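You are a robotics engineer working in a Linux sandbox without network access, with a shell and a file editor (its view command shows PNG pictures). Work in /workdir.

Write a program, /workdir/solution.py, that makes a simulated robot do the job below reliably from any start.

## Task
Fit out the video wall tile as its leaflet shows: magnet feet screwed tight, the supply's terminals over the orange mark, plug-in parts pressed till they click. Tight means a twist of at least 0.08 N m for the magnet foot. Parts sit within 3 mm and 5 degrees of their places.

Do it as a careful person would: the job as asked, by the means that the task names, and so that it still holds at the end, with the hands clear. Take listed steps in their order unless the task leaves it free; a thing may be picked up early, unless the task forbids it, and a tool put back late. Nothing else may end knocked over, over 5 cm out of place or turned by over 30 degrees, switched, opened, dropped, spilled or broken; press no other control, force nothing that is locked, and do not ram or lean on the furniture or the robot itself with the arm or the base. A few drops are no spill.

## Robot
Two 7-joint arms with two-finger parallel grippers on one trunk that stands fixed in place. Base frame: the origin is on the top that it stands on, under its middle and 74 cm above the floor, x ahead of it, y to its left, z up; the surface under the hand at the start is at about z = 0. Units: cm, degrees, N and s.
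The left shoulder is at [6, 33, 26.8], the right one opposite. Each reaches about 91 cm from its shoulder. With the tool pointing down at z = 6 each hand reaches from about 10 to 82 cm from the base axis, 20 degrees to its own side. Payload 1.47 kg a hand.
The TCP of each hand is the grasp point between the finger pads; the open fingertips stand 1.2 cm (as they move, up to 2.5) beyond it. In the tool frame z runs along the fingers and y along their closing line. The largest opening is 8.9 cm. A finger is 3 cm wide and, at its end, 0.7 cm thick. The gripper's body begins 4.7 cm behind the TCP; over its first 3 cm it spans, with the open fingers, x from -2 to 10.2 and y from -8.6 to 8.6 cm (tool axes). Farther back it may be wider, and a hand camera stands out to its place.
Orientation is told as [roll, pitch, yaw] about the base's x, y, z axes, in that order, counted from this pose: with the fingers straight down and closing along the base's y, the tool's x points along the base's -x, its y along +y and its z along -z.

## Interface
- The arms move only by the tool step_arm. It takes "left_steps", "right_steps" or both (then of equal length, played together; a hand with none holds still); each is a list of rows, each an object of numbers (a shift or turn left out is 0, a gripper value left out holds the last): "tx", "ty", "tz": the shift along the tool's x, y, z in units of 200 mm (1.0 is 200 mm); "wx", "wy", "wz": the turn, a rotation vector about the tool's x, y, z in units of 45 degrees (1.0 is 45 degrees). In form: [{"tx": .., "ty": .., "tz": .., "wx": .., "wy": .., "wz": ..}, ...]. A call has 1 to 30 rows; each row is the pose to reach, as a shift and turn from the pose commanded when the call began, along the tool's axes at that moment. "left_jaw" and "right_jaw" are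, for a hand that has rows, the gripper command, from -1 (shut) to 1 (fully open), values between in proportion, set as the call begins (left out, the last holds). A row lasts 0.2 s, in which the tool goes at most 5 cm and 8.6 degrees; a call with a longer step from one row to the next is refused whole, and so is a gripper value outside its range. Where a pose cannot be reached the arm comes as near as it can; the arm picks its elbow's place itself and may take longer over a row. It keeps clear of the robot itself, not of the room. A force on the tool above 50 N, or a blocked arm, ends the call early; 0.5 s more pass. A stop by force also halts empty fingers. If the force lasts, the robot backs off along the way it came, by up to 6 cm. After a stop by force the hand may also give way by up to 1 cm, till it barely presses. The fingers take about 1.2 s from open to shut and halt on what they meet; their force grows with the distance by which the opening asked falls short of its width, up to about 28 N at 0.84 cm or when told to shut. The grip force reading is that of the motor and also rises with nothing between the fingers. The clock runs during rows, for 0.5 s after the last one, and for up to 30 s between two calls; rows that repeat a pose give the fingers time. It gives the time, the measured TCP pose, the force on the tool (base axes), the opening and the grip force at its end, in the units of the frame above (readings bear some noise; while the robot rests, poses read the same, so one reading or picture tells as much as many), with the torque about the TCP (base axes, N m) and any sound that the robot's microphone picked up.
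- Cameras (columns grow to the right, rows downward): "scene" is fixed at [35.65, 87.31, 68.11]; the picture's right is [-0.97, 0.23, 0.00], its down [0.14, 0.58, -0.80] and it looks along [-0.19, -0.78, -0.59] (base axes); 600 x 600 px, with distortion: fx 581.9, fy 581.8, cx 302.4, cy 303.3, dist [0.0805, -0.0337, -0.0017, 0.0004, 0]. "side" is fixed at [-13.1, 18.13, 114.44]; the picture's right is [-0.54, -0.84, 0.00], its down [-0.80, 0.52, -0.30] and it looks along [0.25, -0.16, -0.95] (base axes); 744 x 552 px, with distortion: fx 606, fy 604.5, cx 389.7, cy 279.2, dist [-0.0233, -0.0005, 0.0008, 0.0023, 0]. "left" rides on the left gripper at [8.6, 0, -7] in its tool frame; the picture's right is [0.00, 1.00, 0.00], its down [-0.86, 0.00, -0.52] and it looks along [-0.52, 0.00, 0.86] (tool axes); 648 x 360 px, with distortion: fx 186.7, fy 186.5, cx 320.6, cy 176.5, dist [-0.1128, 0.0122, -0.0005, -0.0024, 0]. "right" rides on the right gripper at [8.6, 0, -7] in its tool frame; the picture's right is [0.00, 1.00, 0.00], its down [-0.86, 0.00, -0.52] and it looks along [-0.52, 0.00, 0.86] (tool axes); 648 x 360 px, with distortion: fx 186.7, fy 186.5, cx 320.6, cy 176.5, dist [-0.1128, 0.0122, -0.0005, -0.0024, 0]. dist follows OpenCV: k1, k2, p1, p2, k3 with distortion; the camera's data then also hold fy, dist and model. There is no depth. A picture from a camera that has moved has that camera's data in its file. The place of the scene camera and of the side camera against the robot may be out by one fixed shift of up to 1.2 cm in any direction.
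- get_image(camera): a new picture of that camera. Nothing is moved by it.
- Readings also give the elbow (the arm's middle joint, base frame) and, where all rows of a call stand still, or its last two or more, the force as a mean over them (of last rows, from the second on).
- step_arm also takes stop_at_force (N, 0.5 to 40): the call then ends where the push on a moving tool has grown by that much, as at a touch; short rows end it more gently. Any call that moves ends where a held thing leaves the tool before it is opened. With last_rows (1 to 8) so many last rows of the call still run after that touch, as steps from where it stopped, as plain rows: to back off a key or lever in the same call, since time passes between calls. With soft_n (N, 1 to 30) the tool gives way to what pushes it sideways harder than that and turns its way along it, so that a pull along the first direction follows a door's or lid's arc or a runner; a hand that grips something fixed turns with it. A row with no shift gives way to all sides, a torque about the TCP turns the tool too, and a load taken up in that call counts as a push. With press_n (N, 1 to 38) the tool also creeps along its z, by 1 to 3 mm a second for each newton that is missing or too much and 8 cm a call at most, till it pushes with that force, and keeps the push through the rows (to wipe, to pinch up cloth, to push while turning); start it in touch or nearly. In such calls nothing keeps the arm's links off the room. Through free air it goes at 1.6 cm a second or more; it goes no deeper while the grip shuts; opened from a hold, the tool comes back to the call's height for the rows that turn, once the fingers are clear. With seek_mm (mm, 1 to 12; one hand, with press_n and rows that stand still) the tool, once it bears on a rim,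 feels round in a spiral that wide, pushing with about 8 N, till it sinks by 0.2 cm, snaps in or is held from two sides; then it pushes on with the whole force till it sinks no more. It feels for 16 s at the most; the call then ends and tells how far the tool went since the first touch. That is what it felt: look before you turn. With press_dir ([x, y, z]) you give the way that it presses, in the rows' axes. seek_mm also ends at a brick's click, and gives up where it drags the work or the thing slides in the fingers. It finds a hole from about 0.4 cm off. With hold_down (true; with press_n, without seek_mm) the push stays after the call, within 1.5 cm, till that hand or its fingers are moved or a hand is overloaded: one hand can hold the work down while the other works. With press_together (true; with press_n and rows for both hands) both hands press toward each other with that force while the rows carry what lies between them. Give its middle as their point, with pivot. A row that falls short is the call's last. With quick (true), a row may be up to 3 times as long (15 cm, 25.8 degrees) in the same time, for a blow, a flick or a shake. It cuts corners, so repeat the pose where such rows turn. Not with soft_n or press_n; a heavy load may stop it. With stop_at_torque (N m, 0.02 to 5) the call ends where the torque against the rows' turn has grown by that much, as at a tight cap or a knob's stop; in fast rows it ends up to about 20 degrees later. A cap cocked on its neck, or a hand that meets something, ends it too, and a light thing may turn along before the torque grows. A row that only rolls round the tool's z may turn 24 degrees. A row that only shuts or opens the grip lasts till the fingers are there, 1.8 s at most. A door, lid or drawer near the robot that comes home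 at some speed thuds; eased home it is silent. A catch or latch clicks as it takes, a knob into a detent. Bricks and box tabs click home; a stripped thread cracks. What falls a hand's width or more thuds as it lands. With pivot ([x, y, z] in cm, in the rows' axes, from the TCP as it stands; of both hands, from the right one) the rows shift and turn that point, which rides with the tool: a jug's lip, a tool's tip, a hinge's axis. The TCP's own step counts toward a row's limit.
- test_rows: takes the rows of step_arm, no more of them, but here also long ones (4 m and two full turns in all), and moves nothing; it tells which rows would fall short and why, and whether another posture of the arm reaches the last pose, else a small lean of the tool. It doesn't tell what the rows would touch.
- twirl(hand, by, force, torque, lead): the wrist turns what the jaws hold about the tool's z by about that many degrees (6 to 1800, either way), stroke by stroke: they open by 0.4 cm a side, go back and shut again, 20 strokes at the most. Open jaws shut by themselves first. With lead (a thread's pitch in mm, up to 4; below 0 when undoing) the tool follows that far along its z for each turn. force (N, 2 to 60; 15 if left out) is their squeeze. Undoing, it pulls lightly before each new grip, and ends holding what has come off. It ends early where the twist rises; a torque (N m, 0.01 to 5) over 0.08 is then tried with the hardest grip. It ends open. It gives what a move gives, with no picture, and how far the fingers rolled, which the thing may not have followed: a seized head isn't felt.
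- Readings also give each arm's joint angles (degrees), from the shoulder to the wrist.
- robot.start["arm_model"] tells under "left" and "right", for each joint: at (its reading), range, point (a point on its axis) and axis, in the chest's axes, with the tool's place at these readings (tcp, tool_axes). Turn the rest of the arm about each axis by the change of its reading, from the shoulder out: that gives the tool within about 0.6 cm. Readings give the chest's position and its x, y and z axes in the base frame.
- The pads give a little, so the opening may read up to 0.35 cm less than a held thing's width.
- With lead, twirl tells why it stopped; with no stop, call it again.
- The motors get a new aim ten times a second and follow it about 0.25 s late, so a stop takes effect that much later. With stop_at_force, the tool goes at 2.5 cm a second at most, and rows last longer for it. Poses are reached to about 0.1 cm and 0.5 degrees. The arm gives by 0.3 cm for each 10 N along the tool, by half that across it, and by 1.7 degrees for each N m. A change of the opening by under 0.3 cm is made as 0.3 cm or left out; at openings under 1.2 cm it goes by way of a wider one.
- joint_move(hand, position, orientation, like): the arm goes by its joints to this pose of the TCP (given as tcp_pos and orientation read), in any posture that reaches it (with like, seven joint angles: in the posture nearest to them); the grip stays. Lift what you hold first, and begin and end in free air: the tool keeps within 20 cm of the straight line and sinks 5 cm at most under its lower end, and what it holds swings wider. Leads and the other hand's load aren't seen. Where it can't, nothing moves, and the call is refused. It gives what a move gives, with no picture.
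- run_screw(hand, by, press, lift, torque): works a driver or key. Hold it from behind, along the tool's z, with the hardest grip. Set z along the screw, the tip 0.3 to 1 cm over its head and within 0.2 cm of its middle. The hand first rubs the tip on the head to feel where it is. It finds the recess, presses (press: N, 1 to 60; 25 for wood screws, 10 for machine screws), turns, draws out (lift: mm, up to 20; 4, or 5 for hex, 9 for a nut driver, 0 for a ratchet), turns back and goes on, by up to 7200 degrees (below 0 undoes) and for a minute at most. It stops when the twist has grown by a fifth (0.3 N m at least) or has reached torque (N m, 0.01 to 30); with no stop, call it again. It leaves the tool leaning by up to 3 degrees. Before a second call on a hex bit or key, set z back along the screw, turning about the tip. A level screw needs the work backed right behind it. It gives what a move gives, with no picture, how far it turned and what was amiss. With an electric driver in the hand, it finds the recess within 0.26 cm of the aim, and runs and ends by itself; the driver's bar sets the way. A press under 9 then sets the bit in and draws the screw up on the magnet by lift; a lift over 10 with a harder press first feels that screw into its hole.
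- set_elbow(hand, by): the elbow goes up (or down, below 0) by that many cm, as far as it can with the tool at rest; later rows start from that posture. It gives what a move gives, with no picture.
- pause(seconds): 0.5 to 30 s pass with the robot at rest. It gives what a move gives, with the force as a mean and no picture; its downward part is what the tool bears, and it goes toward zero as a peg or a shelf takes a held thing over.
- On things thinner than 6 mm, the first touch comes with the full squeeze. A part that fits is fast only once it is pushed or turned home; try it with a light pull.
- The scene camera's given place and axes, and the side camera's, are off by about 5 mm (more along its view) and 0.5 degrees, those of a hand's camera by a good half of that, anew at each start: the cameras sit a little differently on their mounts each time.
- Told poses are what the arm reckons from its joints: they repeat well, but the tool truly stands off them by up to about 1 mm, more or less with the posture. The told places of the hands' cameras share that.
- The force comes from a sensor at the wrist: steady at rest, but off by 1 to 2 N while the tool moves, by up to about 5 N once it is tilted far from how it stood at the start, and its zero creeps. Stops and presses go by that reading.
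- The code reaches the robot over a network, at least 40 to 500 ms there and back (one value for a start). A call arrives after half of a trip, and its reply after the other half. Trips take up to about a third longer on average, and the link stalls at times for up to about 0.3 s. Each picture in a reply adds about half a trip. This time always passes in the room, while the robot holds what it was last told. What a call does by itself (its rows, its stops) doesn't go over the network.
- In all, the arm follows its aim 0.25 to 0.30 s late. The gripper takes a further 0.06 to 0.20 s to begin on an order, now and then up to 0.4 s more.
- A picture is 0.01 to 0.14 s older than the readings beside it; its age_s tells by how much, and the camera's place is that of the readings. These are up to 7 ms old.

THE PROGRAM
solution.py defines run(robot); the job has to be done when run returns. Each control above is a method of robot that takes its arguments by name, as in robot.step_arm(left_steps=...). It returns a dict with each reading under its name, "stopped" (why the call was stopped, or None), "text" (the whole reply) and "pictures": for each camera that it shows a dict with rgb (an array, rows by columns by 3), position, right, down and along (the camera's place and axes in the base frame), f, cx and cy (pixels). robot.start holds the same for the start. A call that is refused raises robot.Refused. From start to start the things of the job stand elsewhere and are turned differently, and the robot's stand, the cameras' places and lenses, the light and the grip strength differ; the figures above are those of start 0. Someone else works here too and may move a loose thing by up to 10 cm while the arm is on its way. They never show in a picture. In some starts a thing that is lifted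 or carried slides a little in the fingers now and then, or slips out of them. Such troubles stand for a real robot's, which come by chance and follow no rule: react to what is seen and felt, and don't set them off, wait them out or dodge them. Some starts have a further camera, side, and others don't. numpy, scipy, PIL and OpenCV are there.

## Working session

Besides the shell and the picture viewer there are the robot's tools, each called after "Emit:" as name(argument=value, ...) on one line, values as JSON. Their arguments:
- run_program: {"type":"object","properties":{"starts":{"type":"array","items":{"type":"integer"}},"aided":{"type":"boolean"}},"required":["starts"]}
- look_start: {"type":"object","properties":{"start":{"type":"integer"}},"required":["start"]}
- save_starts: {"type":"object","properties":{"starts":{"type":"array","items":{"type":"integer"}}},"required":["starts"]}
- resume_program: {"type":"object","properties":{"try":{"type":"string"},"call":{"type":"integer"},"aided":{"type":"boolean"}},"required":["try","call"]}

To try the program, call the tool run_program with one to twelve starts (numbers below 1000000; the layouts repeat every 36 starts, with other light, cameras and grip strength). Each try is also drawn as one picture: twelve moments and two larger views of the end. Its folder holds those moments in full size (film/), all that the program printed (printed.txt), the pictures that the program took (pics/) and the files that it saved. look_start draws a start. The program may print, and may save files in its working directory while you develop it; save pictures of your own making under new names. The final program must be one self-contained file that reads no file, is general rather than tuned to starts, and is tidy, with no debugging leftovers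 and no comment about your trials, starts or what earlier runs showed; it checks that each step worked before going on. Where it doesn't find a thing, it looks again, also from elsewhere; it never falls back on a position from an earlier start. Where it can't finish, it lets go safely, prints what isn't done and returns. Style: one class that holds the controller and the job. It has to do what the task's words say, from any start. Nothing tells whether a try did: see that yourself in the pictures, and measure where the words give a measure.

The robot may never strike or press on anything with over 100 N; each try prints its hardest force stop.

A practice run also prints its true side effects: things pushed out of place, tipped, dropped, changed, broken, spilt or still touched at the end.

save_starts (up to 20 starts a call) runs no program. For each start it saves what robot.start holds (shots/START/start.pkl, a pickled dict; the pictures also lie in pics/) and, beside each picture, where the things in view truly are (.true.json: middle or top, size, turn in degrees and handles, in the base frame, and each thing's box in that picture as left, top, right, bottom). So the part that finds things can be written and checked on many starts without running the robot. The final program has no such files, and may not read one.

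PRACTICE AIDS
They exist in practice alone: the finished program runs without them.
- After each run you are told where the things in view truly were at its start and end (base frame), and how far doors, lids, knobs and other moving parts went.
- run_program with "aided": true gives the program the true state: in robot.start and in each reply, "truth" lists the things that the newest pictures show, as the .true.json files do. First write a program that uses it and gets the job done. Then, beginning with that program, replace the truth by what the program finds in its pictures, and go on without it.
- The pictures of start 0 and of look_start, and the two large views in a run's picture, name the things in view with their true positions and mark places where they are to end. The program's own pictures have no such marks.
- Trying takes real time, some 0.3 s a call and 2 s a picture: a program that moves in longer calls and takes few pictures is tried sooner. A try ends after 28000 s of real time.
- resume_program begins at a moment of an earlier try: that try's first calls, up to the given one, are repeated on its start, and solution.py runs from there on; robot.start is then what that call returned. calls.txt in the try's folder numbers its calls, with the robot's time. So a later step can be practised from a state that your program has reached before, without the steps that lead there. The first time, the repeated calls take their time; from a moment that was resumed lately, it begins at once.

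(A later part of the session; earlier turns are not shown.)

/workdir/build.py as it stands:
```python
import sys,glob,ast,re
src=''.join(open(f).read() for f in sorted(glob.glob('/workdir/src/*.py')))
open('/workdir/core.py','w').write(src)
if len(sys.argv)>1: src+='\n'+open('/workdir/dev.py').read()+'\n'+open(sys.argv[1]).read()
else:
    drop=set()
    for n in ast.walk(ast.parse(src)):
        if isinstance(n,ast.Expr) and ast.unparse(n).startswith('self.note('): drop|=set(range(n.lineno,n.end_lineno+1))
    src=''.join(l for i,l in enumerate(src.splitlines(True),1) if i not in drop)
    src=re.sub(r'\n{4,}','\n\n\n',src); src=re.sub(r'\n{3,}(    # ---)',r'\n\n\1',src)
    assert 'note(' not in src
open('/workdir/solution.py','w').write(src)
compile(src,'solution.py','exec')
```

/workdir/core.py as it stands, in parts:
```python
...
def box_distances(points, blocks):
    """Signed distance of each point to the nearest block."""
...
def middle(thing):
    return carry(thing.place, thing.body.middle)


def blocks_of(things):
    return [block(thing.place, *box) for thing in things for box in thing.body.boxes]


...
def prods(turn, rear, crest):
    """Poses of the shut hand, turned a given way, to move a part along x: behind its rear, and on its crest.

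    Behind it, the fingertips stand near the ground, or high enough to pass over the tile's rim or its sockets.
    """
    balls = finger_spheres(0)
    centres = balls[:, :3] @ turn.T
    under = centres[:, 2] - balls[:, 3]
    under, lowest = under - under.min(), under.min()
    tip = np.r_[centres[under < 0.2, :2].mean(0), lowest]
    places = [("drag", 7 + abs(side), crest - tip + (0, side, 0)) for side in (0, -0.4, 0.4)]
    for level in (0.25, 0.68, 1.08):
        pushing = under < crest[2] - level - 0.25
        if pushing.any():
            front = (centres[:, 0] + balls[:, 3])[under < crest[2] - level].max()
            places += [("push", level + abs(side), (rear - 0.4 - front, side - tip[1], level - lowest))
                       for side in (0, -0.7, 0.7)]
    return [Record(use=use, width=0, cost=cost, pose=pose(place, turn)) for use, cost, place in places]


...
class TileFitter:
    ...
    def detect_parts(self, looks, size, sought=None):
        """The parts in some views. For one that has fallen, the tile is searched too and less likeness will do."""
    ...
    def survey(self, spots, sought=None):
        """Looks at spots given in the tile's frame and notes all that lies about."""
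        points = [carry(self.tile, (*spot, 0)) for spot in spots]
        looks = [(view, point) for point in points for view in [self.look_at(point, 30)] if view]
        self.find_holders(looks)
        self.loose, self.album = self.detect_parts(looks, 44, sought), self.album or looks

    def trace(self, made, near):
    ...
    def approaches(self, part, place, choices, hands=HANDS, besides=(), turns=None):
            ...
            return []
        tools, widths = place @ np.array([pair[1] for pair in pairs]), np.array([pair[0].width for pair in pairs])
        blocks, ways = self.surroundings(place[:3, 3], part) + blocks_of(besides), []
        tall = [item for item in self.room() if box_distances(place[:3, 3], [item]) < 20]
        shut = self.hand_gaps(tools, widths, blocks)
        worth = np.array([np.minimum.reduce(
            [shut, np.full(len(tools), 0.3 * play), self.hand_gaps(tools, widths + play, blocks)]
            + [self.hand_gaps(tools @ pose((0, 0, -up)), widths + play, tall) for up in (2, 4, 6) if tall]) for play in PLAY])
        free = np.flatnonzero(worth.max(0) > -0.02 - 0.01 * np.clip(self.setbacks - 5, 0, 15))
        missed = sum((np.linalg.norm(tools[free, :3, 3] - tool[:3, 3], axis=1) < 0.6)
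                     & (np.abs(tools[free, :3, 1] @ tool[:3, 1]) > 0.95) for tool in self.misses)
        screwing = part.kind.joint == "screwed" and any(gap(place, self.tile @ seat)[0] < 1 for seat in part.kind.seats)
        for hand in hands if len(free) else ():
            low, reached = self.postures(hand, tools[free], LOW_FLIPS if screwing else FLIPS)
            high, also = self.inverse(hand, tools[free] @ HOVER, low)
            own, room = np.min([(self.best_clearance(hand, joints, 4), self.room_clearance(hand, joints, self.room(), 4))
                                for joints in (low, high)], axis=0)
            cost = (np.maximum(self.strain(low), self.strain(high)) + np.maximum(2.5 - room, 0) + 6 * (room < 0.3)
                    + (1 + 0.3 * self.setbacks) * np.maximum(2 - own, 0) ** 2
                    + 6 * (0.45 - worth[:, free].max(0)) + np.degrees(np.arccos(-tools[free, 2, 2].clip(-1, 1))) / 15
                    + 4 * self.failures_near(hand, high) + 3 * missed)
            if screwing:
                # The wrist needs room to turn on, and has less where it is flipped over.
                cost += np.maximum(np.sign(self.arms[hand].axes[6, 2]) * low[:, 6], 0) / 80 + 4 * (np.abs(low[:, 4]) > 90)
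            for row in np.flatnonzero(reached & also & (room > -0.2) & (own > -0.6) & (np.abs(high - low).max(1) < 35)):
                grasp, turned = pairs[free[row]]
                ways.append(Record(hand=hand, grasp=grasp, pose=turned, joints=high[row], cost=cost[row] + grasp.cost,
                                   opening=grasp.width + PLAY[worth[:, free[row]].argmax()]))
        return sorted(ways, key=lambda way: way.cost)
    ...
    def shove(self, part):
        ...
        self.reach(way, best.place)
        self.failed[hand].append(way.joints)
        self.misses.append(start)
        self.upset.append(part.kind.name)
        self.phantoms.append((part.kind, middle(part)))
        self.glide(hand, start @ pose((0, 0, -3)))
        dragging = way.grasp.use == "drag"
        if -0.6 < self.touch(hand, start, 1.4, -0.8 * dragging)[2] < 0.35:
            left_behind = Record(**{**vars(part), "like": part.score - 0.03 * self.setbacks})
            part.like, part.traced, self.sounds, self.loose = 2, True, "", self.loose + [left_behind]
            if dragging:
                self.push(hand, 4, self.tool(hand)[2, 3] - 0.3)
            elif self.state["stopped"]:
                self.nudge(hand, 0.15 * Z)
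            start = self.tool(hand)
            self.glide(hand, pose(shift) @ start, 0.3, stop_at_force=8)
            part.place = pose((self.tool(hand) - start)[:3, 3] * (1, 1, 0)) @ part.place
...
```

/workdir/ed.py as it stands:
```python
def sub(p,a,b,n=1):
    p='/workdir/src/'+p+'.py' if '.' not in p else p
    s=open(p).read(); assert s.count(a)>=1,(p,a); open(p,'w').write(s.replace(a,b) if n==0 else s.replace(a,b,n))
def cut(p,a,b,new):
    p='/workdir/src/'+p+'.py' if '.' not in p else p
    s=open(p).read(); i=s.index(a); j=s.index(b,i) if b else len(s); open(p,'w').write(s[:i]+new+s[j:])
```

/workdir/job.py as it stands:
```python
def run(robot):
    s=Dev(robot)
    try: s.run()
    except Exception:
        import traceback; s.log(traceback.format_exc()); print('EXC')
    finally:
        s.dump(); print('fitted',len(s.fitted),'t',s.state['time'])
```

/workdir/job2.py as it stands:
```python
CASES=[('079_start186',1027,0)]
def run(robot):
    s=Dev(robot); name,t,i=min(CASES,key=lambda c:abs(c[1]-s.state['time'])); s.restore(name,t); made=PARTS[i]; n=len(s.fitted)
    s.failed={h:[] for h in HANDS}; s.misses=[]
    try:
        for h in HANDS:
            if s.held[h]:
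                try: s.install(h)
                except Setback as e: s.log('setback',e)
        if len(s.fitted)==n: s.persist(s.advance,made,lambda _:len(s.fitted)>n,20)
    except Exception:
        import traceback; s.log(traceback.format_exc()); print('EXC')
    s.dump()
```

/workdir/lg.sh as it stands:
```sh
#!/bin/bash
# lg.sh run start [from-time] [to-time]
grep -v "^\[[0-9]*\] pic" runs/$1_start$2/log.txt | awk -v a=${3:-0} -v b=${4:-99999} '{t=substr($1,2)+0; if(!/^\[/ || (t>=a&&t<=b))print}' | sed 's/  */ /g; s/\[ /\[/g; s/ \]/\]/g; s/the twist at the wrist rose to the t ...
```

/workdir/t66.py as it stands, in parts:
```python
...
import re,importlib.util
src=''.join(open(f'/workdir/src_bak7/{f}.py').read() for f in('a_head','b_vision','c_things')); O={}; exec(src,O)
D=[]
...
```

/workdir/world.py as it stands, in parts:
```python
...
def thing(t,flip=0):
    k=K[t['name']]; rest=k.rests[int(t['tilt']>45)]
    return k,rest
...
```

```bash
cd /workdir && cat > e7.py <<'EOF'
from ed import *
sub('i_plan','free = np.flatnonzero(worth.max(0) > -0.02 - 0.01 * np.clip(self.setbacks - 5, 0, 15))','free = np.flatnonzero(worth.max(0) > -0.02 * np.clip(self.setbacks - 1, 1, 9))')
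sub('i_plan','''                    + 6 * (0.45 - worth[:, free].max(0)) + np.degrees(np.arccos(-tools[free, 2, 2].clip(-1, 1))) / 15
                    + 4 *''','''                    + np.interp(worth[:, free].max(0), (-0.2, 0, 0.45), (10, 2.7, 0))
                    + np.degrees(np.arccos(-tools[free, 2, 2].clip(-1, 1))) / 15
                    + 4 *''')
sub('j_hand','''Record(**{**vars(part), "like": part.score - 0.03 * self.setbacks})''','''Record(**{**vars(part), "like": part.score - 0.03 * self.setbacks, "traced": True})''')
sub('c_things','for level in (0.25, 0.68, 1.08):','for level in (0.25, 0.68, 1.08, 1.5):')
sub('h_find','''        self.loose, self.album = self.detect_parts(looks, 44, sought), self.album or looks
''','''        traced = [thing for thing in self.loose if getattr(thing, "traced", False) and thing.like > 0.6]
        finds = [find for find in self.detect_parts(looks, 44, sought) if box_distances(middle(find), blocks_of(traced)) > 0]
        self.loose, self.album = traced + finds, self.album or looks
''')
EOF
python3 e7.py; python3 build.py job2.py
```

```text
(no output)
```

Emit:
resume_program(try="079_start186", call=324, aided=true)

```text
start 186: the program ran to its end; ended at 1614 s after 247 calls; force stops 0; side effects: none; picture: runs/081_start186/film.png
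truly, at the start (base frame, cm): power supply middle [16.5, -56.8, 1.5], turned -159.0 degrees; hub cover middle [42.7, -53.1, 1.5], turned -84.0 degrees; magnet foot middle [7.0, -12.3, 1.2], turned -96.0 degrees; magnet foot middle [9.3, -21.5, 1.2], turned 51.0 degrees; magnet foot middle [19.0, -1.1, 1.2], turned -106.0 degrees; magnet foot middle [41.1, 14.7, 1.2], turned 147.0 degrees; locating pin middle [40.6, -11.7, 0.7], turned -45.0 degrees; locating pin middle [40.8, 8.2, 0.7], turned -69.0 degrees; side lock middle [40.9, 1.2, 1.6], turned -90.0 degrees; side lock middle [36.2, 10.9, 0.8], turned 13.0 degrees; power inlet middle [59.1, -59.5, 1.4], turned 111.0 degrees; power outlet middle [34.3, -61.4, 1.4], turned -119.0 degrees; carrying handle middle [58.1, 2.7, 0.7], turned -137.0 degrees; hub board middle [32.2, -52.2, 0.9], turned -85.0 degrees; receiving card middle [49.6, -65.6, 0.8], turned -127.0 degrees; lock holder middle [43.5, -2.0, 0.7], turned -90.0 degrees
truly, at the end (base frame, cm): power supply middle [16.5, -56.8, 1.5], turned -159.0 degrees; hub cover middle [42.7, -53.1, 1.5], turned -84.0 degrees; magnet foot middle [26.3, -39.0, 3.9], turned 46.0 degrees; magnet foot middle [26.3, -18.8, 3.9], turned 18.0 degrees; magnet foot middle [46.5, -39.1, 3.9], turned 89.0 degrees; magnet foot middle [46.5, -18.9, 3.9], turned 112.0 degrees; locating pin middle [40.6, -11.7, 0.7], turned -45.0 degrees; locating pin middle [40.8, 8.2, 0.7], turned -69.0 degrees; side lock middle [40.9, 1.2, 1.6], turned -90.0 degrees; side lock middle [36.2, 10.9, 0.8], turned 13.0 degrees; power inlet middle [59.1, -59.5, 1.4], turned 111.0 degrees; power outlet middle [34.3, -61.4, 1.4], turned -119.0 degrees; carrying handle middle [58.1, 2.7,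 0.7], turned -137.0 degrees; hub board middle [32.2, -52.2, 0.9], turned -85.0 degrees; receiving card middle [49.6, -65.6, 0.8], turned -127.0 degrees; tile leaflet middle [62.5, -30.9, 13.3], turned -87.0 degrees
```

```bash
cd /workdir && ./lg.sh 081 186 | grep -v "TRUE\|road\|^\[[0-9]*\] --"
```

```text
[1027] restored 1026.8 advance
[1037] measured 3 [51.89 -37.69 0.96] [1.26 1.26 1.05] 42.0
[1043] measured 3 [51.9 -37.69 0.95] [1.21 1.21 0.97] 42.0
[1043] shove right push [-0. -20. 0.] -8.02 [0.71 -0. -0.71]
[1070] shoved [-0.05 -19.68 0.37]
[1072] foot: the fingers had no room to take it
[1082] measured 3 [51.39 -57.59 0.99] [0.03 0.03 0.03] 42.0
[1082] foot: it is not where it was thought to be
[1094] measured 3 [52.13 -38.45 0.92] [1.18 0.86 0.83] TILTED 42.01
[1101] measured 3 [52.14 -38.49 0.98] [1.25 1.24 1.24] TILTED 43.23
[1101] shove right drag [-0. -18. 0.] -3.85 [0.71 -0. -0.71]
[1131] shoved [-0.08 -17.65 0.19]
[1132] foot: the fingers had no room to take it
[1143] measured 3 [52.09 -56.48 1.] [0.02 -0.1 -0.14] 43.23
[1143] foot: it is not where it was thought to be
[1156] measured 3 [52.18 -38.76 0.95] [1.43 1.43 1.42] 43.23
[1156] shove right push [-0. -18. 0.] 0.43 [0.71 -0. -0.71]
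[1184] shoved [0.03 -17.67 0.4]
[1185] foot: the fingers had no room to take it
[1225] foot: it had to be searched for
[1263] measured 3 [52.34 -56.7 1.] [0.02 -0.26 -0.27] 43.23
[1263] foot: it is not where it was thought to be
[1274] measured 3 [52.17 -38.16 1.26] [0.51 0.43 0.43] 91.33
[1274] foot: it is not where it was thought to be
[1284] measured 1 [52.8 -45.66 1.09] [1.15 1.08 1.05] 90.0
[1290] measured 1 [52.55 -45.42 0.99] [1.26 0.98 0.95] TILTED 88.53
[1298] take right move 1.6 3.1 [0.14 0.12] 0.73 0.65 7.02
[1348] measured 2 [16.2 -5.87 1.15] [1.24 1.16 1.13] 180.0
[1353] measured 2 [16.22 -5.86 1.15] [1.17 1.17 1.07] 180.0
[1370] take left give 0.4 1.9 [0.03 0.] 0.78 0.34 0.07
[1375] width 1.63
[1377] stuck [0.03 -0.02 0.06] 0.24 [-0.2 -0.7 -0.6] 1.91 None
[1378] foot: the fingers did not get hold of it
[1388] measured 1 [16.49 -6.09 0.98] [1.37 1.19 1.16] 90.0
[1394] take left give 1.96 3.46 [0.06 0.64] 0.74 0.68 1.36
[1423] meet [0.07 0.15] [-0.06 -0.02 -0.02] 3.42 [46. 1.17 10.44]
[1451] in hand [-0.02 -0.] 0.63 0.77 0.79
[1457] rim 0.01
[1462] probe [0. 0.] [-0.05 -0.01] 0.29 0.29
[1611] turned 2137.0 tight 
[1611] at [-0.02 -0.01 -0.13]
[1614] foot fitted
```

```bash
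cd /workdir && python3 build.py job.py
```

```text
(no output)
```

Emit:
run_program(starts=[192,193,194,195,196,197,198,199,200,237,202,203], aided=true)

```text
start 192: the program ran to its end; ended at 2787 s after 1466 calls; force stops 0; side effects: none; picture: runs/082_start192/film.png
truly, at the start (base frame, cm): power supply middle [12.5, -16.9, 1.5], turned -111.0 degrees; hub cover middle [45.1, -27.0, 1.5], turned -102.0 degrees; magnet foot middle [38.2, 42.1, 1.2], turned 168.0 degrees; magnet foot middle [21.4, 35.1, 1.0], turned -90.0 degrees; magnet foot middle [20.1, 12.1, 1.2], turned 179.0 degrees; magnet foot middle [19.4, 33.2, 1.2], turned 101.0 degrees; locating pin middle [19.1, 16.3, 0.7], turned 68.0 degrees; locating pin middle [20.2, 3.2, 0.7], turned -165.0 degrees; side lock middle [13.4, 17.5, 0.8], turned 61.0 degrees; side lock middle [35.4, 16.6, 0.8], turned 107.0 degrees; power inlet middle [61.7, -36.4, 1.4], turned -20.0 degrees; power outlet middle [36.3, -48.9, 1.4], turned 102.0 degrees; carrying handle middle [46.9, 30.9, 2.6], turned -84.0 degrees; hub board middle [27.4, -22.4, 0.9], turned -79.0 degrees; receiving card middle [56.9, -26.4, 0.8], turned 126.0 degrees; tile leaflet middle [62.1, 2.6, 13.3], turned -89.0 degrees
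truly, at the end (base frame, cm): power supply middle [31.2, 1.1, 3.9], turned -90.0 degrees; hub cover middle [37.9, 1.0, 3.9], turned -90.0 degrees; magnet foot middle [46.6, -9.1, 3.9], turned -6.0 degrees; magnet foot middle [46.6, 11.1, 3.9], turned -161.0 degrees; magnet foot middle [26.4, -9.1, 3.9], turned 116.0 degrees; magnet foot middle [26.4, 11.1, 3.9], turned -131.0 degrees; locating pin middle [47.1, -4.2, 4.1], turned 2.0 degrees; locating pin middle [47.1, 6.3, 4.2], turned -170.0 degrees; side lock middle [36.5, 11.2, 3.7], turned 90.0 degrees; side lock middle [36.5, -9.2, 3.7], turned 90.0 degrees; power inlet middle [26.3, 5.6, 4.0], turned 55.0 degrees; power outlet middle [26.3, -3.6, 4.0], turned -45.0 degrees; carrying handle middle [43.5, 1.0, 4.7], turned 90.0 degrees; hub board middle [37.9, 1.0, 3.4], turned -90.0 degrees; receiving card middle [37.9, 1.0, 4.1], turned 91.0 degrees; narrow led module middle [28.9, 65.0, 6.4], turned -90.0 degrees
fitted 15 t 2787.3

start 193: the program ran to its end; ended at 2025 s after 1041 calls; force stops 0; side effects: none; picture: runs/082_start193/film.png
truly, at the start (base frame, cm): power supply middle [30.5, -69.9, 1.5], turned 120.0 degrees; hub cover middle [17.9, -49.5, 1.5], turned 2.0 degrees; magnet foot middle [10.2, -17.0, 1.2], turned -37.0 degrees; magnet foot middle [18.6, -20.2, 1.2], turned -83.0 degrees; magnet foot middle [27.7, -13.2, 1.2], turned -149.0 degrees; magnet foot middle [54.3, -5.5, 1.2], turned -99.0 degrees; locating pin middle [20.7, -37.1, 0.6], turned 128.0 degrees; locating pin middle [9.2, -12.5, 0.7], turned -158.0 degrees; side lock middle [41.4, 10.5, 0.8], turned 88.0 degrees; side lock middle [13.6, 5.8, 0.8], turned -54.0 degrees; power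 inlet middle [32.5, -48.3, 1.4], turned 106.0 degrees; power outlet middle [40.5, -50.2, 1.4], turned -68.0 degrees; carrying handle middle [40.3, -12.6, 0.7], turned 176.0 degrees; hub board middle [49.4, -71.2, 0.9], turned -17.0 degrees; receiving card middle [52.0, -58.8, 0.8], turned 12.0 degrees; lock holder middle [43.5, -2.0, 0.7], turned -90.0 degrees
truly, at the end (base frame, cm): power supply middle [31.2, -28.9, 3.9], turned -90.0 degrees; hub cover middle [37.9, -28.9, 3.9], turned 90.0 degrees; magnet foot middle [26.4, -18.8, 3.9], turned 119.0 degrees; magnet foot middle [46.6, -18.9, 3.9], turned 61.0 degrees; magnet foot middle [46.6, -39.1, 3.9], turned 166.0 degrees; magnet foot middle [26.4, -39.0, 3.9], turned 51.0 degrees; locating pin middle [47.1, -23.7, 4.1], turned 113.0 degrees; locating pin middle [47.1, -34.1, 4.1], turned -176.0 degrees; side lock middle [36.5, -18.7, 3.7], turned -90.0 degrees; side lock middle [36.5, -39.1, 3.7], turned 90.0 degrees; power inlet middle [26.3, -24.3, 4.0], turned -119.0 degrees; power outlet middle [26.3, -33.5, 4.0], turned -24.0 degrees; carrying handle middle [43.5, -28.9, 4.7], turned -90.0 degrees; hub board middle [37.9, -28.9, 3.4], turned -90.0 degrees; receiving card middle [37.9, -29.0, 4.0], turned 90.0 degrees; pillar base middle [34.0, 54.0, 2.1], turned -90.0 degrees
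fitted 15 t 2025.4

start 194: the program ran to its end; ended at 2405 s after 1104 calls; force stops 0; side effects: none; picture: runs/082_start194/film.png
truly, at the start (base frame, cm): power supply middle [11.4, -10.6, 1.5], turned -140.0 degrees; hub cover middle [41.7, -27.6, 1.5], turned -84.0 degrees; magnet foot middle [28.3, 35.5, 1.2], turned 3.0 degrees; magnet foot middle [12.3, 10.0, 1.2], turned -99.0 degrees; magnet foot middle [18.7, 30.5, 1.2], turned 39.0 degrees; magnet foot middle [42.7, 13.3, 1.2], turned -2.0 degrees; locating pin middle [37.3, 38.6, 0.7], turned -4.0 degrees; locating pin middle [29.7, 11.4, 0.7], turned 141.0 degrees; side lock middle [47.6, 39.4, 0.8], turned 27.0 degrees; side lock middle [15.1, 2.1, 0.8], turned -31.0 degrees; power inlet middle [19.7, -52.1, 1.4], turned -18.0 degrees; power outlet middle [53.5, -37.9, 1.4], turned -114.0 degrees; carrying handle middle [54.7, 27.6, 0.7], turned 86.0 degrees; hub board middle [28.1, -39.9, 0.9], turned -130.0 degrees; receiving card middle [47.8, -53.1, 0.8], turned 83.0 degrees; tile leaflet middle [62.0, -2.8, 13.3], turned -92.0 degrees
truly, at the end (base frame, cm): power supply middle [31.2, -3.9, 3.9], turned -90.0 degrees; hub cover middle [37.9, -4.0, 3.9], turned -90.0 degrees; magnet foot middle [26.3, -14.1, 3.9], turned -168.0 degrees; magnet foot middle [46.6, 6.1, 3.9], turned -4.0 degrees; magnet foot middle [46.5, -14.1, 3.9], turned 113.0 degrees; magnet foot middle [26.4, 6.1, 3.9], turned 110.0 degrees; locating pin middle [47.1, 1.2, 4.1], turned 152.0 degrees; locating pin middle [47.0, -9.2, 4.1], turned -17.0 degrees; side lock middle [36.4, -14.2, 3.7], turned -91.0 degrees; side lock middle [36.5, 6.2, 3.7], turned 89.0 degrees; power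 inlet middle [26.3, 0.6, 4.0], turned 56.0 degrees; power outlet middle [26.3, -8.6, 4.0], turned -10.0 degrees; carrying handle middle [43.5, -4.0, 4.7], turned 90.0 degrees; hub board middle [37.9, -4.0, 3.4], turned 90.0 degrees; receiving card middle [37.9, -4.0, 4.0], turned -91.0 degrees; narrow led module middle [28.9, 60.0, 6.4], turned -90.0 degrees
fitted 15 t 2404.6

start 195: the program ran to its end; ended at 2825 s after 1182 calls; force stops 0; side effects: none; picture: runs/082_start195/film.png
truly, at the start (base frame, cm): power supply middle [57.3, -42.5, 1.5], turned -10.0 degrees; hub cover middle [11.0, -49.2, 1.5], turned -33.0 degrees; magnet foot middle [10.7, 2.7, 1.2], turned -38.0 degrees; magnet foot middle [32.5, 26.7, 1.2], turned -129.0 degrees; magnet foot middle [8.9, 10.7, 1.2], turned -163.0 degrees; magnet foot middle [22.0, 28.7, 1.2], turned 176.0 degrees; locating pin middle [33.4, 2.9, 0.7], turned -180.0 degrees; locating pin middle [44.3, 3.6, 0.7], turned 95.0 degrees; side lock middle [12.2, 19.8, 0.8], turned 71.0 degrees; side lock middle [38.7, 27.6, 0.8], turned -9.0 degrees; power inlet middle [13.5, -22.7, 1.4], turned -80.0 degrees; power outlet middle [33.5, -47.2, 1.4], turned 137.0 degrees; carrying handle middle [42.1, 13.0, 2.6], turned -90.0 degrees; hub board middle [32.4, -33.6, 0.9], turned -39.0 degrees; receiving card middle [45.3, -57.8, 0.8], turned 29.0 degrees; lock holder middle [38.5, 13.0, 0.7], turned -90.0 degrees
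truly, at the end (base frame, cm): power supply middle [26.2, -14.0, 3.9], turned -90.0 degrees; hub cover middle [32.9, -14.1, 3.9], turned -90.0 degrees; magnet foot middle [21.4, -3.9, 3.9], turned 29.0 degrees; magnet foot middle [41.6, -3.9, 3.9], turned -151.0 degrees; magnet foot middle [41.5, -24.1, 3.9], turned -94.0 degrees; magnet foot middle [21.3, -24.1, 3.9], turned 83.0 degrees; locating pin middle [42.1, -19.2, 4.1], turned -93.0 degrees; locating pin middle [42.1, -8.8, 4.1], turned -172.0 degrees; side lock middle [31.5, -3.8, 3.7], turned 90.0 degrees; side lock middle [31.4, -24.2, 3.7], turned 90.0 degrees; power inlet middle [21.3, -9.4, 4.0], turned -42.0 degrees; power outlet middle [21.3, -18.6, 4.0], turned 55.0 degrees; carrying handle middle [38.5, -14.0, 4.7], turned -90.0 degrees; hub board middle [32.9, -14.0, 3.4], turned -90.0 degrees; narrow led module middle [23.9, 50.0, 6.4], turned -90.0 degrees; narrow led module middle [29.3, 50.0, 6.4], turned -90.0 degrees
fitted 15 t 2824.4

start 196: the program ran to its end; ended at 2835 s after 1390 calls; force stops 0; side effects: none; picture: runs/082_start196/film.png
truly, at the start (base frame, cm): power supply middle [23.3, -37.3, 1.5], turned -128.0 degrees; hub cover middle [35.7, -37.7, 1.5], turned -92.0 degrees; magnet foot middle [12.1, 17.1, 1.2], turned -115.0 degrees; magnet foot middle [29.6, 5.1, 1.2], turned 60.0 degrees; magnet foot middle [15.8, 19.3, 1.0], turned 87.0 degrees; magnet foot middle [30.7, 27.1, 1.2], turned 97.0 degrees; locating pin middle [7.3, 21.8, 0.7], turned -82.0 degrees; locating pin middle [13.1, 5.1, 0.7], turned -21.0 degrees; side lock middle [30.1, 18.1, 0.8], turned -177.0 degrees; side lock middle [6.6, -8.5, 0.8], turned -18.0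 degrees; power inlet middle [56.7, -53.1, 1.4], turned 113.0 degrees; power outlet middle [47.0, -43.9, 1.4], turned -175.0 degrees; carrying handle middle [49.9, 17.0, 0.7], turned -82.0 degrees; hub board middle [34.3, -61.1, 0.9], turned 175.0 degrees; receiving card middle [41.9, -52.2, 0.8], turned 142.0 degrees; tile leaflet middle [57.4, -14.0, 13.3], turned -90.0 degrees
truly, at the end (base frame, cm): power supply middle [26.2, -14.0, 3.9], turned -90.0 degrees; hub cover middle [32.9, -14.1, 3.9], turned -90.0 degrees; magnet foot middle [41.6, -4.0, 3.9], turned 139.0 degrees; magnet foot middle [21.4, -4.0, 3.9], turned 157.0 degrees; magnet foot middle [21.3, -24.2, 3.9], turned -11.0 degrees; magnet foot middle [41.5, -24.2, 3.9], turned 104.0 degrees; locating pin middle [42.0, -8.9, 4.1], turned -11.0 degrees; locating pin middle [42.0, -19.3, 4.1], turned -137.0 degrees; side lock middle [31.5, -3.9, 3.7], turned -90.0 degrees; side lock middle [31.4, -24.3, 3.7], turned 90.0 degrees; power inlet middle [21.3, -9.5, 4.0], turned 55.0 degrees; power outlet middle [21.2, -18.7, 4.0], turned 64.0 degrees; carrying handle middle [38.5, -14.1, 4.7], turned -90.0 degrees; hub board middle [32.9, -14.1, 3.4], turned 90.0 degrees; receiving card middle [32.9, -14.1, 4.1], turned -90.0 degrees; narrow led module middle [23.9, 50.0, 6.4], turned -90.0 degrees
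fitted 15 t 2835.0

start 197: the program ran to its end; ended at 1967 s after 1043 calls; force stops 1, the hardest at 50 N; side effects: none; picture: runs/082_start197/film.png
truly, at the start (base frame, cm): power supply middle [20.5, -24.1, 1.5], turned -88.0 degrees; hub cover middle [33.6, -22.3, 1.5], turned -95.0 degrees; magnet foot middle [31.4, 41.7, 1.2], turned -92.0 degrees; magnet foot middle [23.4, 18.4, 1.2], turned -19.0 degrees; magnet foot middle [32.2, 17.2, 1.0], turned 170.0 degrees; magnet foot middle [19.1, 20.5, 1.2], turned 178.0 degrees; locating pin middle [19.7, 12.7, 0.7], turned 92.0 degrees; locating pin middle [54.8, 35.8, 0.7], turned 75.0 degrees; side lock middle [43.3, 18.2, 0.8], turned -87.0 degrees; side lock middle [40.0, 40.3, 0.8], turned 143.0 degrees; power inlet middle [41.1, -17.7, 1.4], turned -123.0 degrees; power outlet middle [48.8, -25.3, 1.4], turned -141.0 degrees; carrying handle middle [10.8, 11.7, 0.7], turned -156.0 degrees; hub board middle [56.7, -36.3, 0.9], turned -17.0 degrees; receiving card middle [61.3, -45.2, 0.8], turned -22.0 degrees; video wall tile middle [36.5, 1.0, 2.2], turned -90.0 degrees
truly, at the end (base frame, cm): power supply middle [31.2, 1.1, 3.9], turned -90.0 degrees; hub cover middle [37.9, 1.1, 3.9], turned -90.0 degrees; magnet foot middle [26.4, -9.1, 3.9], turned -11.0 degrees; magnet foot middle [26.4, 11.1, 3.9], turned -58.0 degrees; magnet foot middle [46.6, -9.1, 3.9], turned -29.0 degrees; magnet foot middle [46.6, 11.1, 3.9], turned -163.0 degrees; locating pin middle [47.1, -4.2, 4.1], turned 7.0 degrees; locating pin middle [47.1, 6.3, 4.1], turned -4.0 degrees; side lock middle [36.5, 11.2, 3.7], turned 90.0 degrees; side lock middle [36.5, -9.2, 3.7], turned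 90.0 degrees; power inlet middle [26.3, 5.6, 4.0], turned -2.0 degrees; power outlet middle [26.3, -3.6, 4.0], turned -141.0 degrees; carrying handle middle [43.5, 1.0, 4.7], turned 90.0 degrees; hub board middle [37.9, 1.0, 3.4], turned 90.0 degrees; receiving card middle [37.9, 1.1, 4.1], turned 90.0 degrees; narrow led module middle [28.9, 65.0, 6.4], turned -90.0 degrees
fitted 15 t 1967.3

start 198: the program ran to its end; ended at 2457 s after 1385 calls; force stops 0; side effects: none; picture: runs/082_start198/film.png
truly, at the start (base frame, cm): power supply middle [11.5, -17.5, 1.5], turned 53.0 degrees; hub cover middle [31.8, -33.4, 1.5], turned -59.0 degrees; magnet foot middle [34.8, 34.1, 1.2], turned 162.0 degrees; magnet foot middle [34.4, 19.5, 1.2], turned -1.0 degrees; magnet foot middle [45.6, 44.3, 1.2], turned -36.0 degrees; magnet foot middle [19.1, 31.6, 1.2], turned 131.0 degrees; locating pin middle [10.6, 12.7, 0.7], turned -175.0 degrees; locating pin middle [31.2, 17.3, 0.7], turned 62.0 degrees; side lock middle [58.9, 30.8, 0.8], turned 69.0 degrees; side lock middle [10.2, -0.1, 0.8], turned 118.0 degrees; power inlet middle [43.1, -24.9, 1.4], turned 6.0 degrees; power outlet middle [44.9, -19.1, 1.4], turned 21.0 degrees; carrying handle middle [45.2, 17.1, 0.7], turned -178.0 degrees; hub board middle [46.4, -50.5, 0.9], turned -165.0 degrees; receiving card middle [53.3, -27.7, 0.8], turned -150.0 degrees; lock holder middle [43.5, 28.0, 0.7], turned -90.0 degrees
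truly, at the end (base frame, cm): power supply middle [31.2, 1.0, 3.9], turned -90.0 degrees; hub cover middle [37.9, 1.0, 3.9], turned -90.0 degrees; magnet foot middle [26.3, 11.1, 3.9], turned -24.0 degrees; magnet foot middle [46.5, 11.1, 3.9], turned 127.0 degrees; magnet foot middle [26.4, -9.1, 3.9], turned -58.0 degrees; magnet foot middle [46.6, -9.1, 3.9], turned 149.0 degrees; locating pin middle [47.0, -4.2, 4.1], turned -176.0 degrees; locating pin middle [47.0, 6.2, 4.1], turned 34.0 degrees; side lock middle [36.5, -9.2, 3.7], turned 90.0 degrees; side lock middle [36.4, 11.2, 3.7], turned -90.0 degrees; power inlet middle [26.2, 5.6, 4.0], turned 145.0 degrees; power outlet middle [26.3, -3.6, 4.0], turned -23.0 degrees; carrying handle middle [43.5, 1.0, 4.7], turned 90.0 degrees; hub board middle [37.9, 1.0, 3.4], turned -90.0 degrees; receiving card middle [37.8, 1.0, 4.1], turned 91.0 degrees; narrow led module middle [28.9, 65.0, 6.4], turned -90.0 degrees
fitted 15 t 2456.5

start 199: the program ran to its end; ended at 2298 s after 1251 calls; force stops 0; side effects: none; picture: runs/082_start199/film.png
truly, at the start (base frame, cm): power supply middle [14.2, -15.3, 1.5], turned -96.0 degrees; hub cover middle [40.7, -45.0, 1.5], turned 162.0 degrees; magnet foot middle [62.6, 27.4, 1.2], turned 111.0 degrees; magnet foot middle [36.3, 17.8, 1.2], turned -39.0 degrees; magnet foot middle [12.3, 3.0, 1.2], turned -135.0 degrees; magnet foot middle [18.6, 14.0, 1.2], turned 78.0 degrees; locating pin middle [19.2, 30.9, 0.7], turned 79.0 degrees; locating pin middle [25.4, 15.7, 0.6], turned 68.0 degrees; side lock middle [39.7, 39.8, 0.8], turned -128.0 degrees; side lock middle [27.0, 43.2, 0.8], turned -86.0 degrees; power inlet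 middle [23.2, -23.7, 1.4], turned -95.0 degrees; power outlet middle [43.0, -23.9, 1.4], turned -172.0 degrees; carrying handle middle [51.1, 30.1, 2.1], turned 86.0 degrees; hub board middle [52.2, -27.5, 0.9], turned -22.0 degrees; receiving card middle [40.6, -32.8, 0.8], turned 25.0 degrees; tile leaflet middle [62.4, 1.0, 13.3], turned -90.0 degrees
truly, at the end (base frame, cm): power supply middle [31.2, 1.0, 3.9], turned -90.0 degrees; hub cover middle [37.9, 0.9, 3.9], turned -90.0 degrees; magnet foot middle [46.5, 11.1, 3.9], turned 166.0 degrees; magnet foot middle [26.3, 11.1, 3.9], turned -60.0 degrees; magnet foot middle [26.3, -9.1, 3.9], turned -23.0 degrees; magnet foot middle [46.5, -9.1, 3.9], turned 169.0 degrees; locating pin middle [47.0, 6.2, 4.1], turned 18.0 degrees; locating pin middle [47.0, -4.2, 4.1], turned 166.0 degrees; side lock middle [36.4, 11.2, 3.7], turned 90.0 degrees; side lock middle [36.4, -9.2, 3.7], turned 90.0 degrees; power inlet middle [26.2, 5.6, 4.0], turned -6.0 degrees; power outlet middle [26.2, -3.6, 4.0], turned -112.0 degrees; carrying handle middle [43.4, 1.0, 4.7], turned 90.0 degrees; hub board middle [37.8, 1.0, 3.4], turned 90.0 degrees; receiving card middle [37.8, 1.0, 4.1], turned 90.0 degrees; narrow led module middle [28.9, 65.0, 6.4], turned -90.0 degrees
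fitted 15 t 2297.8

start 200: the program ran to its end; ended at 2380 s after 1216 calls; force stops 0; side effects: none; picture: runs/082_start200/film.png
truly, at the start (base frame, cm): power supply middle [38.3, -45.0, 1.5], turned -96.0 degrees; hub cover middle [41.0, -27.4, 1.5], turned -104.0 degrees; magnet foot middle [22.0, 35.3, 1.2], turned 52.0 degrees; magnet foot middle [28.2, 13.0, 1.2], turned 85.0 degrees; magnet foot middle [32.5, 37.7, 1.2], turned -118.0 degrees; magnet foot middle [12.6, -0.6, 1.2], turned -78.0 degrees; locating pin middle [28.7, 34.2, 0.7], turned 96.0 degrees; locating pin middle [41.7, 32.3, 0.7], turned 75.0 degrees; side lock middle [10.3, -7.4, 0.8], turned 114.0 degrees; side lock middle [56.6, 24.1, 0.8], turned -131.0 degrees; power inlet middle [63.0, -35.7, 1.4], turned 56.0 degrees; power outlet middle [48.1, -54.1, 1.4], turned 106.0 degrees; carrying handle middle [8.2, 19.3, 0.7], turned -42.0 degrees; hub board middle [25.0, -29.7, 0.9], turned -169.0 degrees; receiving card middle [6.9, -20.7, 0.8], turned -37.0 degrees; tile leaflet middle [57.2, -4.2, 13.3], turned -90.0 degrees
truly, at the end (base frame, cm): power supply middle [26.2, -4.0, 3.9], turned -90.0 degrees; hub cover middle [32.9, -3.9, 3.9], turned -90.0 degrees; magnet foot middle [41.6, 6.1, 3.9], turned 17.0 degrees; magnet foot middle [21.4, 6.2, 3.9], turned 76.0 degrees; magnet foot middle [21.3, -14.0, 3.9], turned 154.0 degrees; magnet foot middle [41.5, -14.1, 3.9], turned 45.0 degrees; locating pin middle [42.0, 1.2, 4.1], turned 10.0 degrees; locating pin middle [42.0, -9.1, 4.1], turned -11.0 degrees; side lock middle [31.4, -14.2, 3.7], turned -90.0 degrees; side lock middle [31.5, 6.2, 3.7], turned -90.0 degrees; power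 inlet middle [21.3, 0.7, 4.0], turned 25.0 degrees; power outlet middle [21.3, -8.5, 4.0], turned -119.0 degrees; carrying handle middle [38.5, -4.0, 4.7], turned 90.0 degrees; hub board middle [32.9, -4.0, 3.4], turned 90.0 degrees; receiving card middle [32.9, -4.0, 4.1], turned -90.0 degrees; narrow led module middle [34.7, 60.0, 6.4], turned -90.0 degrees
fitted 15 t 2379.7

start 237: the program ran to its end; ended at 2280 s after 1143 calls; force stops 1, the hardest at 50 N; side effects: none; picture: runs/082_start237/film.png
truly, at the start (base frame, cm): power supply middle [15.9, -16.6, 1.5], turned 84.0 degrees; hub cover middle [52.5, -26.2, 1.5], turned -8.0 degrees; magnet foot middle [16.9, 16.2, 1.2], turned 91.0 degrees; magnet foot middle [19.8, 26.7, 1.2], turned -119.0 degrees; magnet foot middle [32.6, 39.1, 1.2], turned 176.0 degrees; magnet foot middle [42.9, 43.6, 1.2], turned 27.0 degrees; locating pin middle [12.7, 6.4, 0.7], turned 72.0 degrees; locating pin middle [35.3, 21.7, 0.7], turned -70.0 degrees; side lock middle [64.6, 27.7, 0.8], turned 27.0 degrees; side lock middle [40.9, 24.8, 1.6], turned -90.0 degrees; power inlet middle [40.3, -34.5, 1.4], turned -101.0 degrees; power outlet middle [48.6, -38.8, 1.4], turned -83.0 degrees; carrying handle middle [41.6, 18.3, 0.7], turned 169.0 degrees; hub board middle [35.9, -21.5, 0.9], turned -167.0 degrees; receiving card middle [16.4, -34.3, 0.8], turned 25.0 degrees; tile leaflet middle [62.4, 1.0, 13.3], turned -90.0 degrees
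truly, at the end (base frame, cm): power supply middle [31.2, 1.1, 3.9], turned -90.0 degrees; hub cover middle [37.9, 1.0, 3.9], turned 90.0 degrees; magnet foot middle [26.4, 11.1, 3.9], turned 114.0 degrees; magnet foot middle [46.6, -9.1, 3.9], turned -58.0 degrees; magnet foot middle [26.4, -9.1, 3.9], turned 127.0 degrees; magnet foot middle [46.6, 11.1, 3.9], turned 67.0 degrees; locating pin middle [47.1, 6.3, 4.1], turned 21.0 degrees; locating pin middle [47.1, -4.2, 4.1], turned 30.0 degrees; side lock middle [36.5, -9.2, 3.7], turned 90.0 degrees; side lock middle [36.5, 11.2, 3.7], turned -90.0 degrees; power inlet middle [26.3, 5.6, 4.0], turned 169.0 degrees; power outlet middle [26.3, -3.6, 4.0], turned -68.0 degrees; carrying handle middle [43.5, 1.0, 4.7], turned -90.0 degrees; hub board middle [37.9, 1.0, 3.4], turned 90.0 degrees; receiving card middle [37.9, 1.0, 4.1], turned -89.0 degrees; narrow led module middle [28.9, 65.0, 6.4], turned -90.0 degrees
fitted 15 t 2280.1

start 202: the program ran to its end; ended at 2559 s after 1339 calls; force stops 1, the hardest at 50 N; side effects: none; picture: runs/082_start202/film.png
truly, at the start (base frame, cm): power supply middle [45.3, -71.0, 1.5], turned 52.0 degrees; hub cover middle [16.6, -68.3, 1.5], turned 173.0 degrees; magnet foot middle [19.3, -44.6, 1.2], turned -161.0 degrees; magnet foot middle [40.1, 2.4, 1.2], turned 92.0 degrees; magnet foot middle [35.3, -0.5, 1.2], turned -79.0 degrees; magnet foot middle [13.3, -20.9, 1.2], turned 176.0 degrees; locating pin middle [13.9, -12.8, 0.7], turned 94.0 degrees; locating pin middle [55.5, -13.7, 0.7], turned 62.0 degrees; side lock middle [35.9, -15.3, 0.8], turned -6.0 degrees; side lock middle [43.0, -23.4, 0.8], turned 82.0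 degrees; power inlet middle [34.9, -58.9, 1.4], turned -156.0 degrees; power outlet middle [48.5, -83.0, 1.4], turned -8.0 degrees; carrying handle middle [50.7, 3.2, 0.7], turned 26.0 degrees; hub board middle [10.9, -45.6, 0.9], turned -99.0 degrees; receiving card middle [62.3, -68.4, 0.8], turned -95.0 degrees; lock holder middle [43.5, -12.0, 0.7], turned -90.0 degrees
truly, at the end (base frame, cm): power supply middle [31.2, -38.9, 3.9], turned -90.0 degrees; hub cover middle [37.9, -38.9, 3.9], turned -90.0 degrees; magnet foot middle [46.6, -28.8, 3.9], turned -73.0 degrees; magnet foot middle [26.4, -28.8, 3.9], turned 65.0 degrees; magnet foot middle [46.6, -49.0, 3.9], turned -71.0 degrees; magnet foot middle [26.4, -49.0, 3.9], turned 147.0 degrees; locating pin middle [47.0, -33.7, 4.1], turned 173.0 degrees; locating pin middle [47.0, -44.2, 4.1], turned 167.0 degrees; side lock middle [36.5, -49.1, 3.7], turned -90.0 degrees; side lock middle [36.5, -28.7, 3.7], turned 90.0 degrees; power inlet middle [26.3, -34.3, 4.0], turned -36.0 degrees; power outlet middle [26.3, -43.5, 4.0], turned -22.0 degrees; carrying handle middle [43.5, -38.9, 4.7], turned -90.0 degrees; hub board middle [37.9, -38.9, 3.4], turned -90.0 degrees; receiving card middle [37.9, -39.0, 4.1], turned -90.0 degrees; corner post middle [37.3, 62.0, 7.5], turned -90.0 degrees
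fitted 15 t 2558.7

start 203: the program ran to its end; ended at 2464 s after 1098 calls; force stops 0; side effects: none; picture: runs/082_start203/film.png
truly, at the start (base frame, cm): power supply middle [18.0, -45.8, 1.5], turned -81.0 degrees; hub cover middle [37.5, -57.9, 1.5], turned -85.0 degrees; magnet foot middle [35.6, -13.7, 1.0], turned -177.0 degrees; magnet foot middle [18.9, -24.6, 1.2], turned -139.0 degrees; magnet foot middle [12.8, -20.8, 1.2], turned 135.0 degrees; magnet foot middle [7.0, -5.8, 1.2], turned 27.0 degrees; locating pin middle [28.4, 1.9, 2.0], turned 13.0 degrees; locating pin middle [23.0, -4.3, 0.7], turned 92.0 degrees; side lock middle [16.9, 8.4, 0.8], turned 81.0 degrees; side lock middle [7.7, -15.3, 0.8], turned -106.0 degrees; power inlet middle [39.7, -76.4, 1.4], turned 11.0 degrees; power outlet middle [31.0, -72.2, 1.4], turned 44.0 degrees; carrying handle middle [56.1, 3.5, 0.7], turned -38.0 degrees; hub board middle [60.0, -67.9, 0.9], turned -114.0 degrees; receiving card middle [29.0, -63.5, 0.8], turned 98.0 degrees; lock holder middle [43.5, -2.0, 0.7], turned -90.0 degrees
truly, at the end (base frame, cm): power supply middle [31.2, -29.0, 3.9], turned -90.0 degrees; hub cover middle [37.9, -28.9, 3.9], turned 90.0 degrees; magnet foot middle [46.6, -39.1, 3.9], turned -39.0 degrees; magnet foot middle [26.4, -39.0, 3.9], turned -109.0 degrees; magnet foot middle [46.6, -18.9, 3.9], turned 173.0 degrees; magnet foot middle [26.4, -18.8, 3.9], turned 26.0 degrees; locating pin middle [47.1, -23.8, 4.1], turned 131.0 degrees; locating pin middle [47.1, -34.2, 4.1], turned -1.0 degrees; side lock middle [36.5, -18.7, 3.7], turned 90.0 degrees; side lock middle [36.5, -39.1, 3.7], turned 90.0 degrees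; power inlet middle [26.3, -24.3, 4.0], turned -172.0 degrees; power outlet middle [26.3, -33.5, 4.0], turned 89.0 degrees; carrying handle middle [43.5, -28.9, 4.7], turned 90.0 degrees; hub board middle [37.9, -28.9, 3.4], turned -90.0 degrees; receiving card middle [37.9, -29.0, 4.1], turned 90.0 degrees; corner post middle [37.3, 72.0, 7.5], turned -90.0 degrees
fitted 15 t 2463.5
```

```bash
cd /workdir; for s in 192 193 194 195 196 197 198 199 200 237 202 203; do echo "== $s"; grep -E "^\[[0-9]+\] [a-z ]+: |no travel|thud|shove |50 N" runs/082_start$s/log.txt | grep -v "had to be searched" | cut -c1-110; done
```

```text
== 192
[131] magnet foot: the fingers did not get hold of it
[473] no travel right True [ 78.53  49.06  -0.    66.34   0.    64.6  123.64]
[473] magnet foot: there is no free way for the arm
[1667] power outlet: it is not where it was thought to be
[1679] power outlet: it is not where it was thought to be
[1699] power outlet: it is not where it was thought to be
[1712] power outlet: it is not where it was thought to be
[1817] power outlet: it slipped out of the fingers
[1976] side lock: it slipped out of the fingers
[2061] side lock: the fingers did not get hold of it
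[2296] side lock: it does not go into its socket
== 193
== 194
[134] no travel right True [ 78.63  42.43   0.    77.84  -0.01  59.73 138.67]
[134] magnet foot: there is no free way for the arm
[847] no travel right True [ 78.62  42.43   0.    77.84  -0.01  59.73 138.66]
[847] magnet foot: there is no free way for the arm
== 195
[1676] power inlet: it is no longer where it was
[2643] carrying handle: it slipped out of the fingers
== 196
[123] magnet foot: the fingers did not get hold of it
[894] no travel left False [-157.    -10.23   -0.    101.64    0.     88.6    -0.  ]
[948] magnet foot: it slipped out of the fingers
[1028] no travel right False [167.55  86.34 -44.35 167.21  62.85 -35.43  67.67]
[1301] hub board: it slipped out of the fingers
[1371] hub board: it slipped out of the fingers
[1450] hub board: it slipped out of the fingers
[1528] hub board: it slipped out of the fingers
[2440] locating pin: it slipped out of the fingers
[2611] locating pin: it slipped out of the fingers
== 197
[1182]   > step_arm r tcp [37.86  0.86  7.43] F [0.2 0.5 0.1] mean None M [-0.08  0.03  0.  ] w 0.0 | stopped 
== 198
[556] magnet foot: the fingers did not get hold of it
[1721] side lock: it slipped out of the fingers
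[1898] side lock: it does not go into its socket
== 199
[1222] receiving card: it does not go into its socket
[2029] shove right push [-10.   0.   0.] -15.1 [ 0.  0. -1.]
[2053] locating pin: the fingers had no room to take it
[2069] locating pin: it is not where it was thought to be
[2080] locating pin: it is not where it was thought to be
== 200
[1558] side lock: it slipped out of the fingers
== 237
[1478] side lock: the fingers had no room to take it
[1692] side lock: the fingers did not get hold of it
[1772] side lock: the fingers had no room to take it
[1856] locating pin: the fingers did not get hold of it
[2164]   > step_arm l tcp [46.93 -4.1   7.96] F [-0.9 -0.9  0.9] mean None M [ 0.16 -0.09 -0.02] w 0.0 | stopp
== 202
[129] magnet foot: it slipped out of the fingers
[478] magnet foot: it is not where it was thought to be
[766] magnet foot: it has turned in the fingers
[1366]   > step_arm r tcp [ 37.69 -38.96   6.79] F [0.3 0.7 0.2] mean None M [-0.09  0.07  0.01] w 0.0 | stopp
[1413] hub board: the fingers did not get hold of it
[2257] locating pin: it slipped out of the fingers
[2421] carrying handle: it slipped out of the fingers
[2466] carrying handle: the fingers did not get hold of it
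== 203
[137] magnet foot: the fingers did not get hold of it
```

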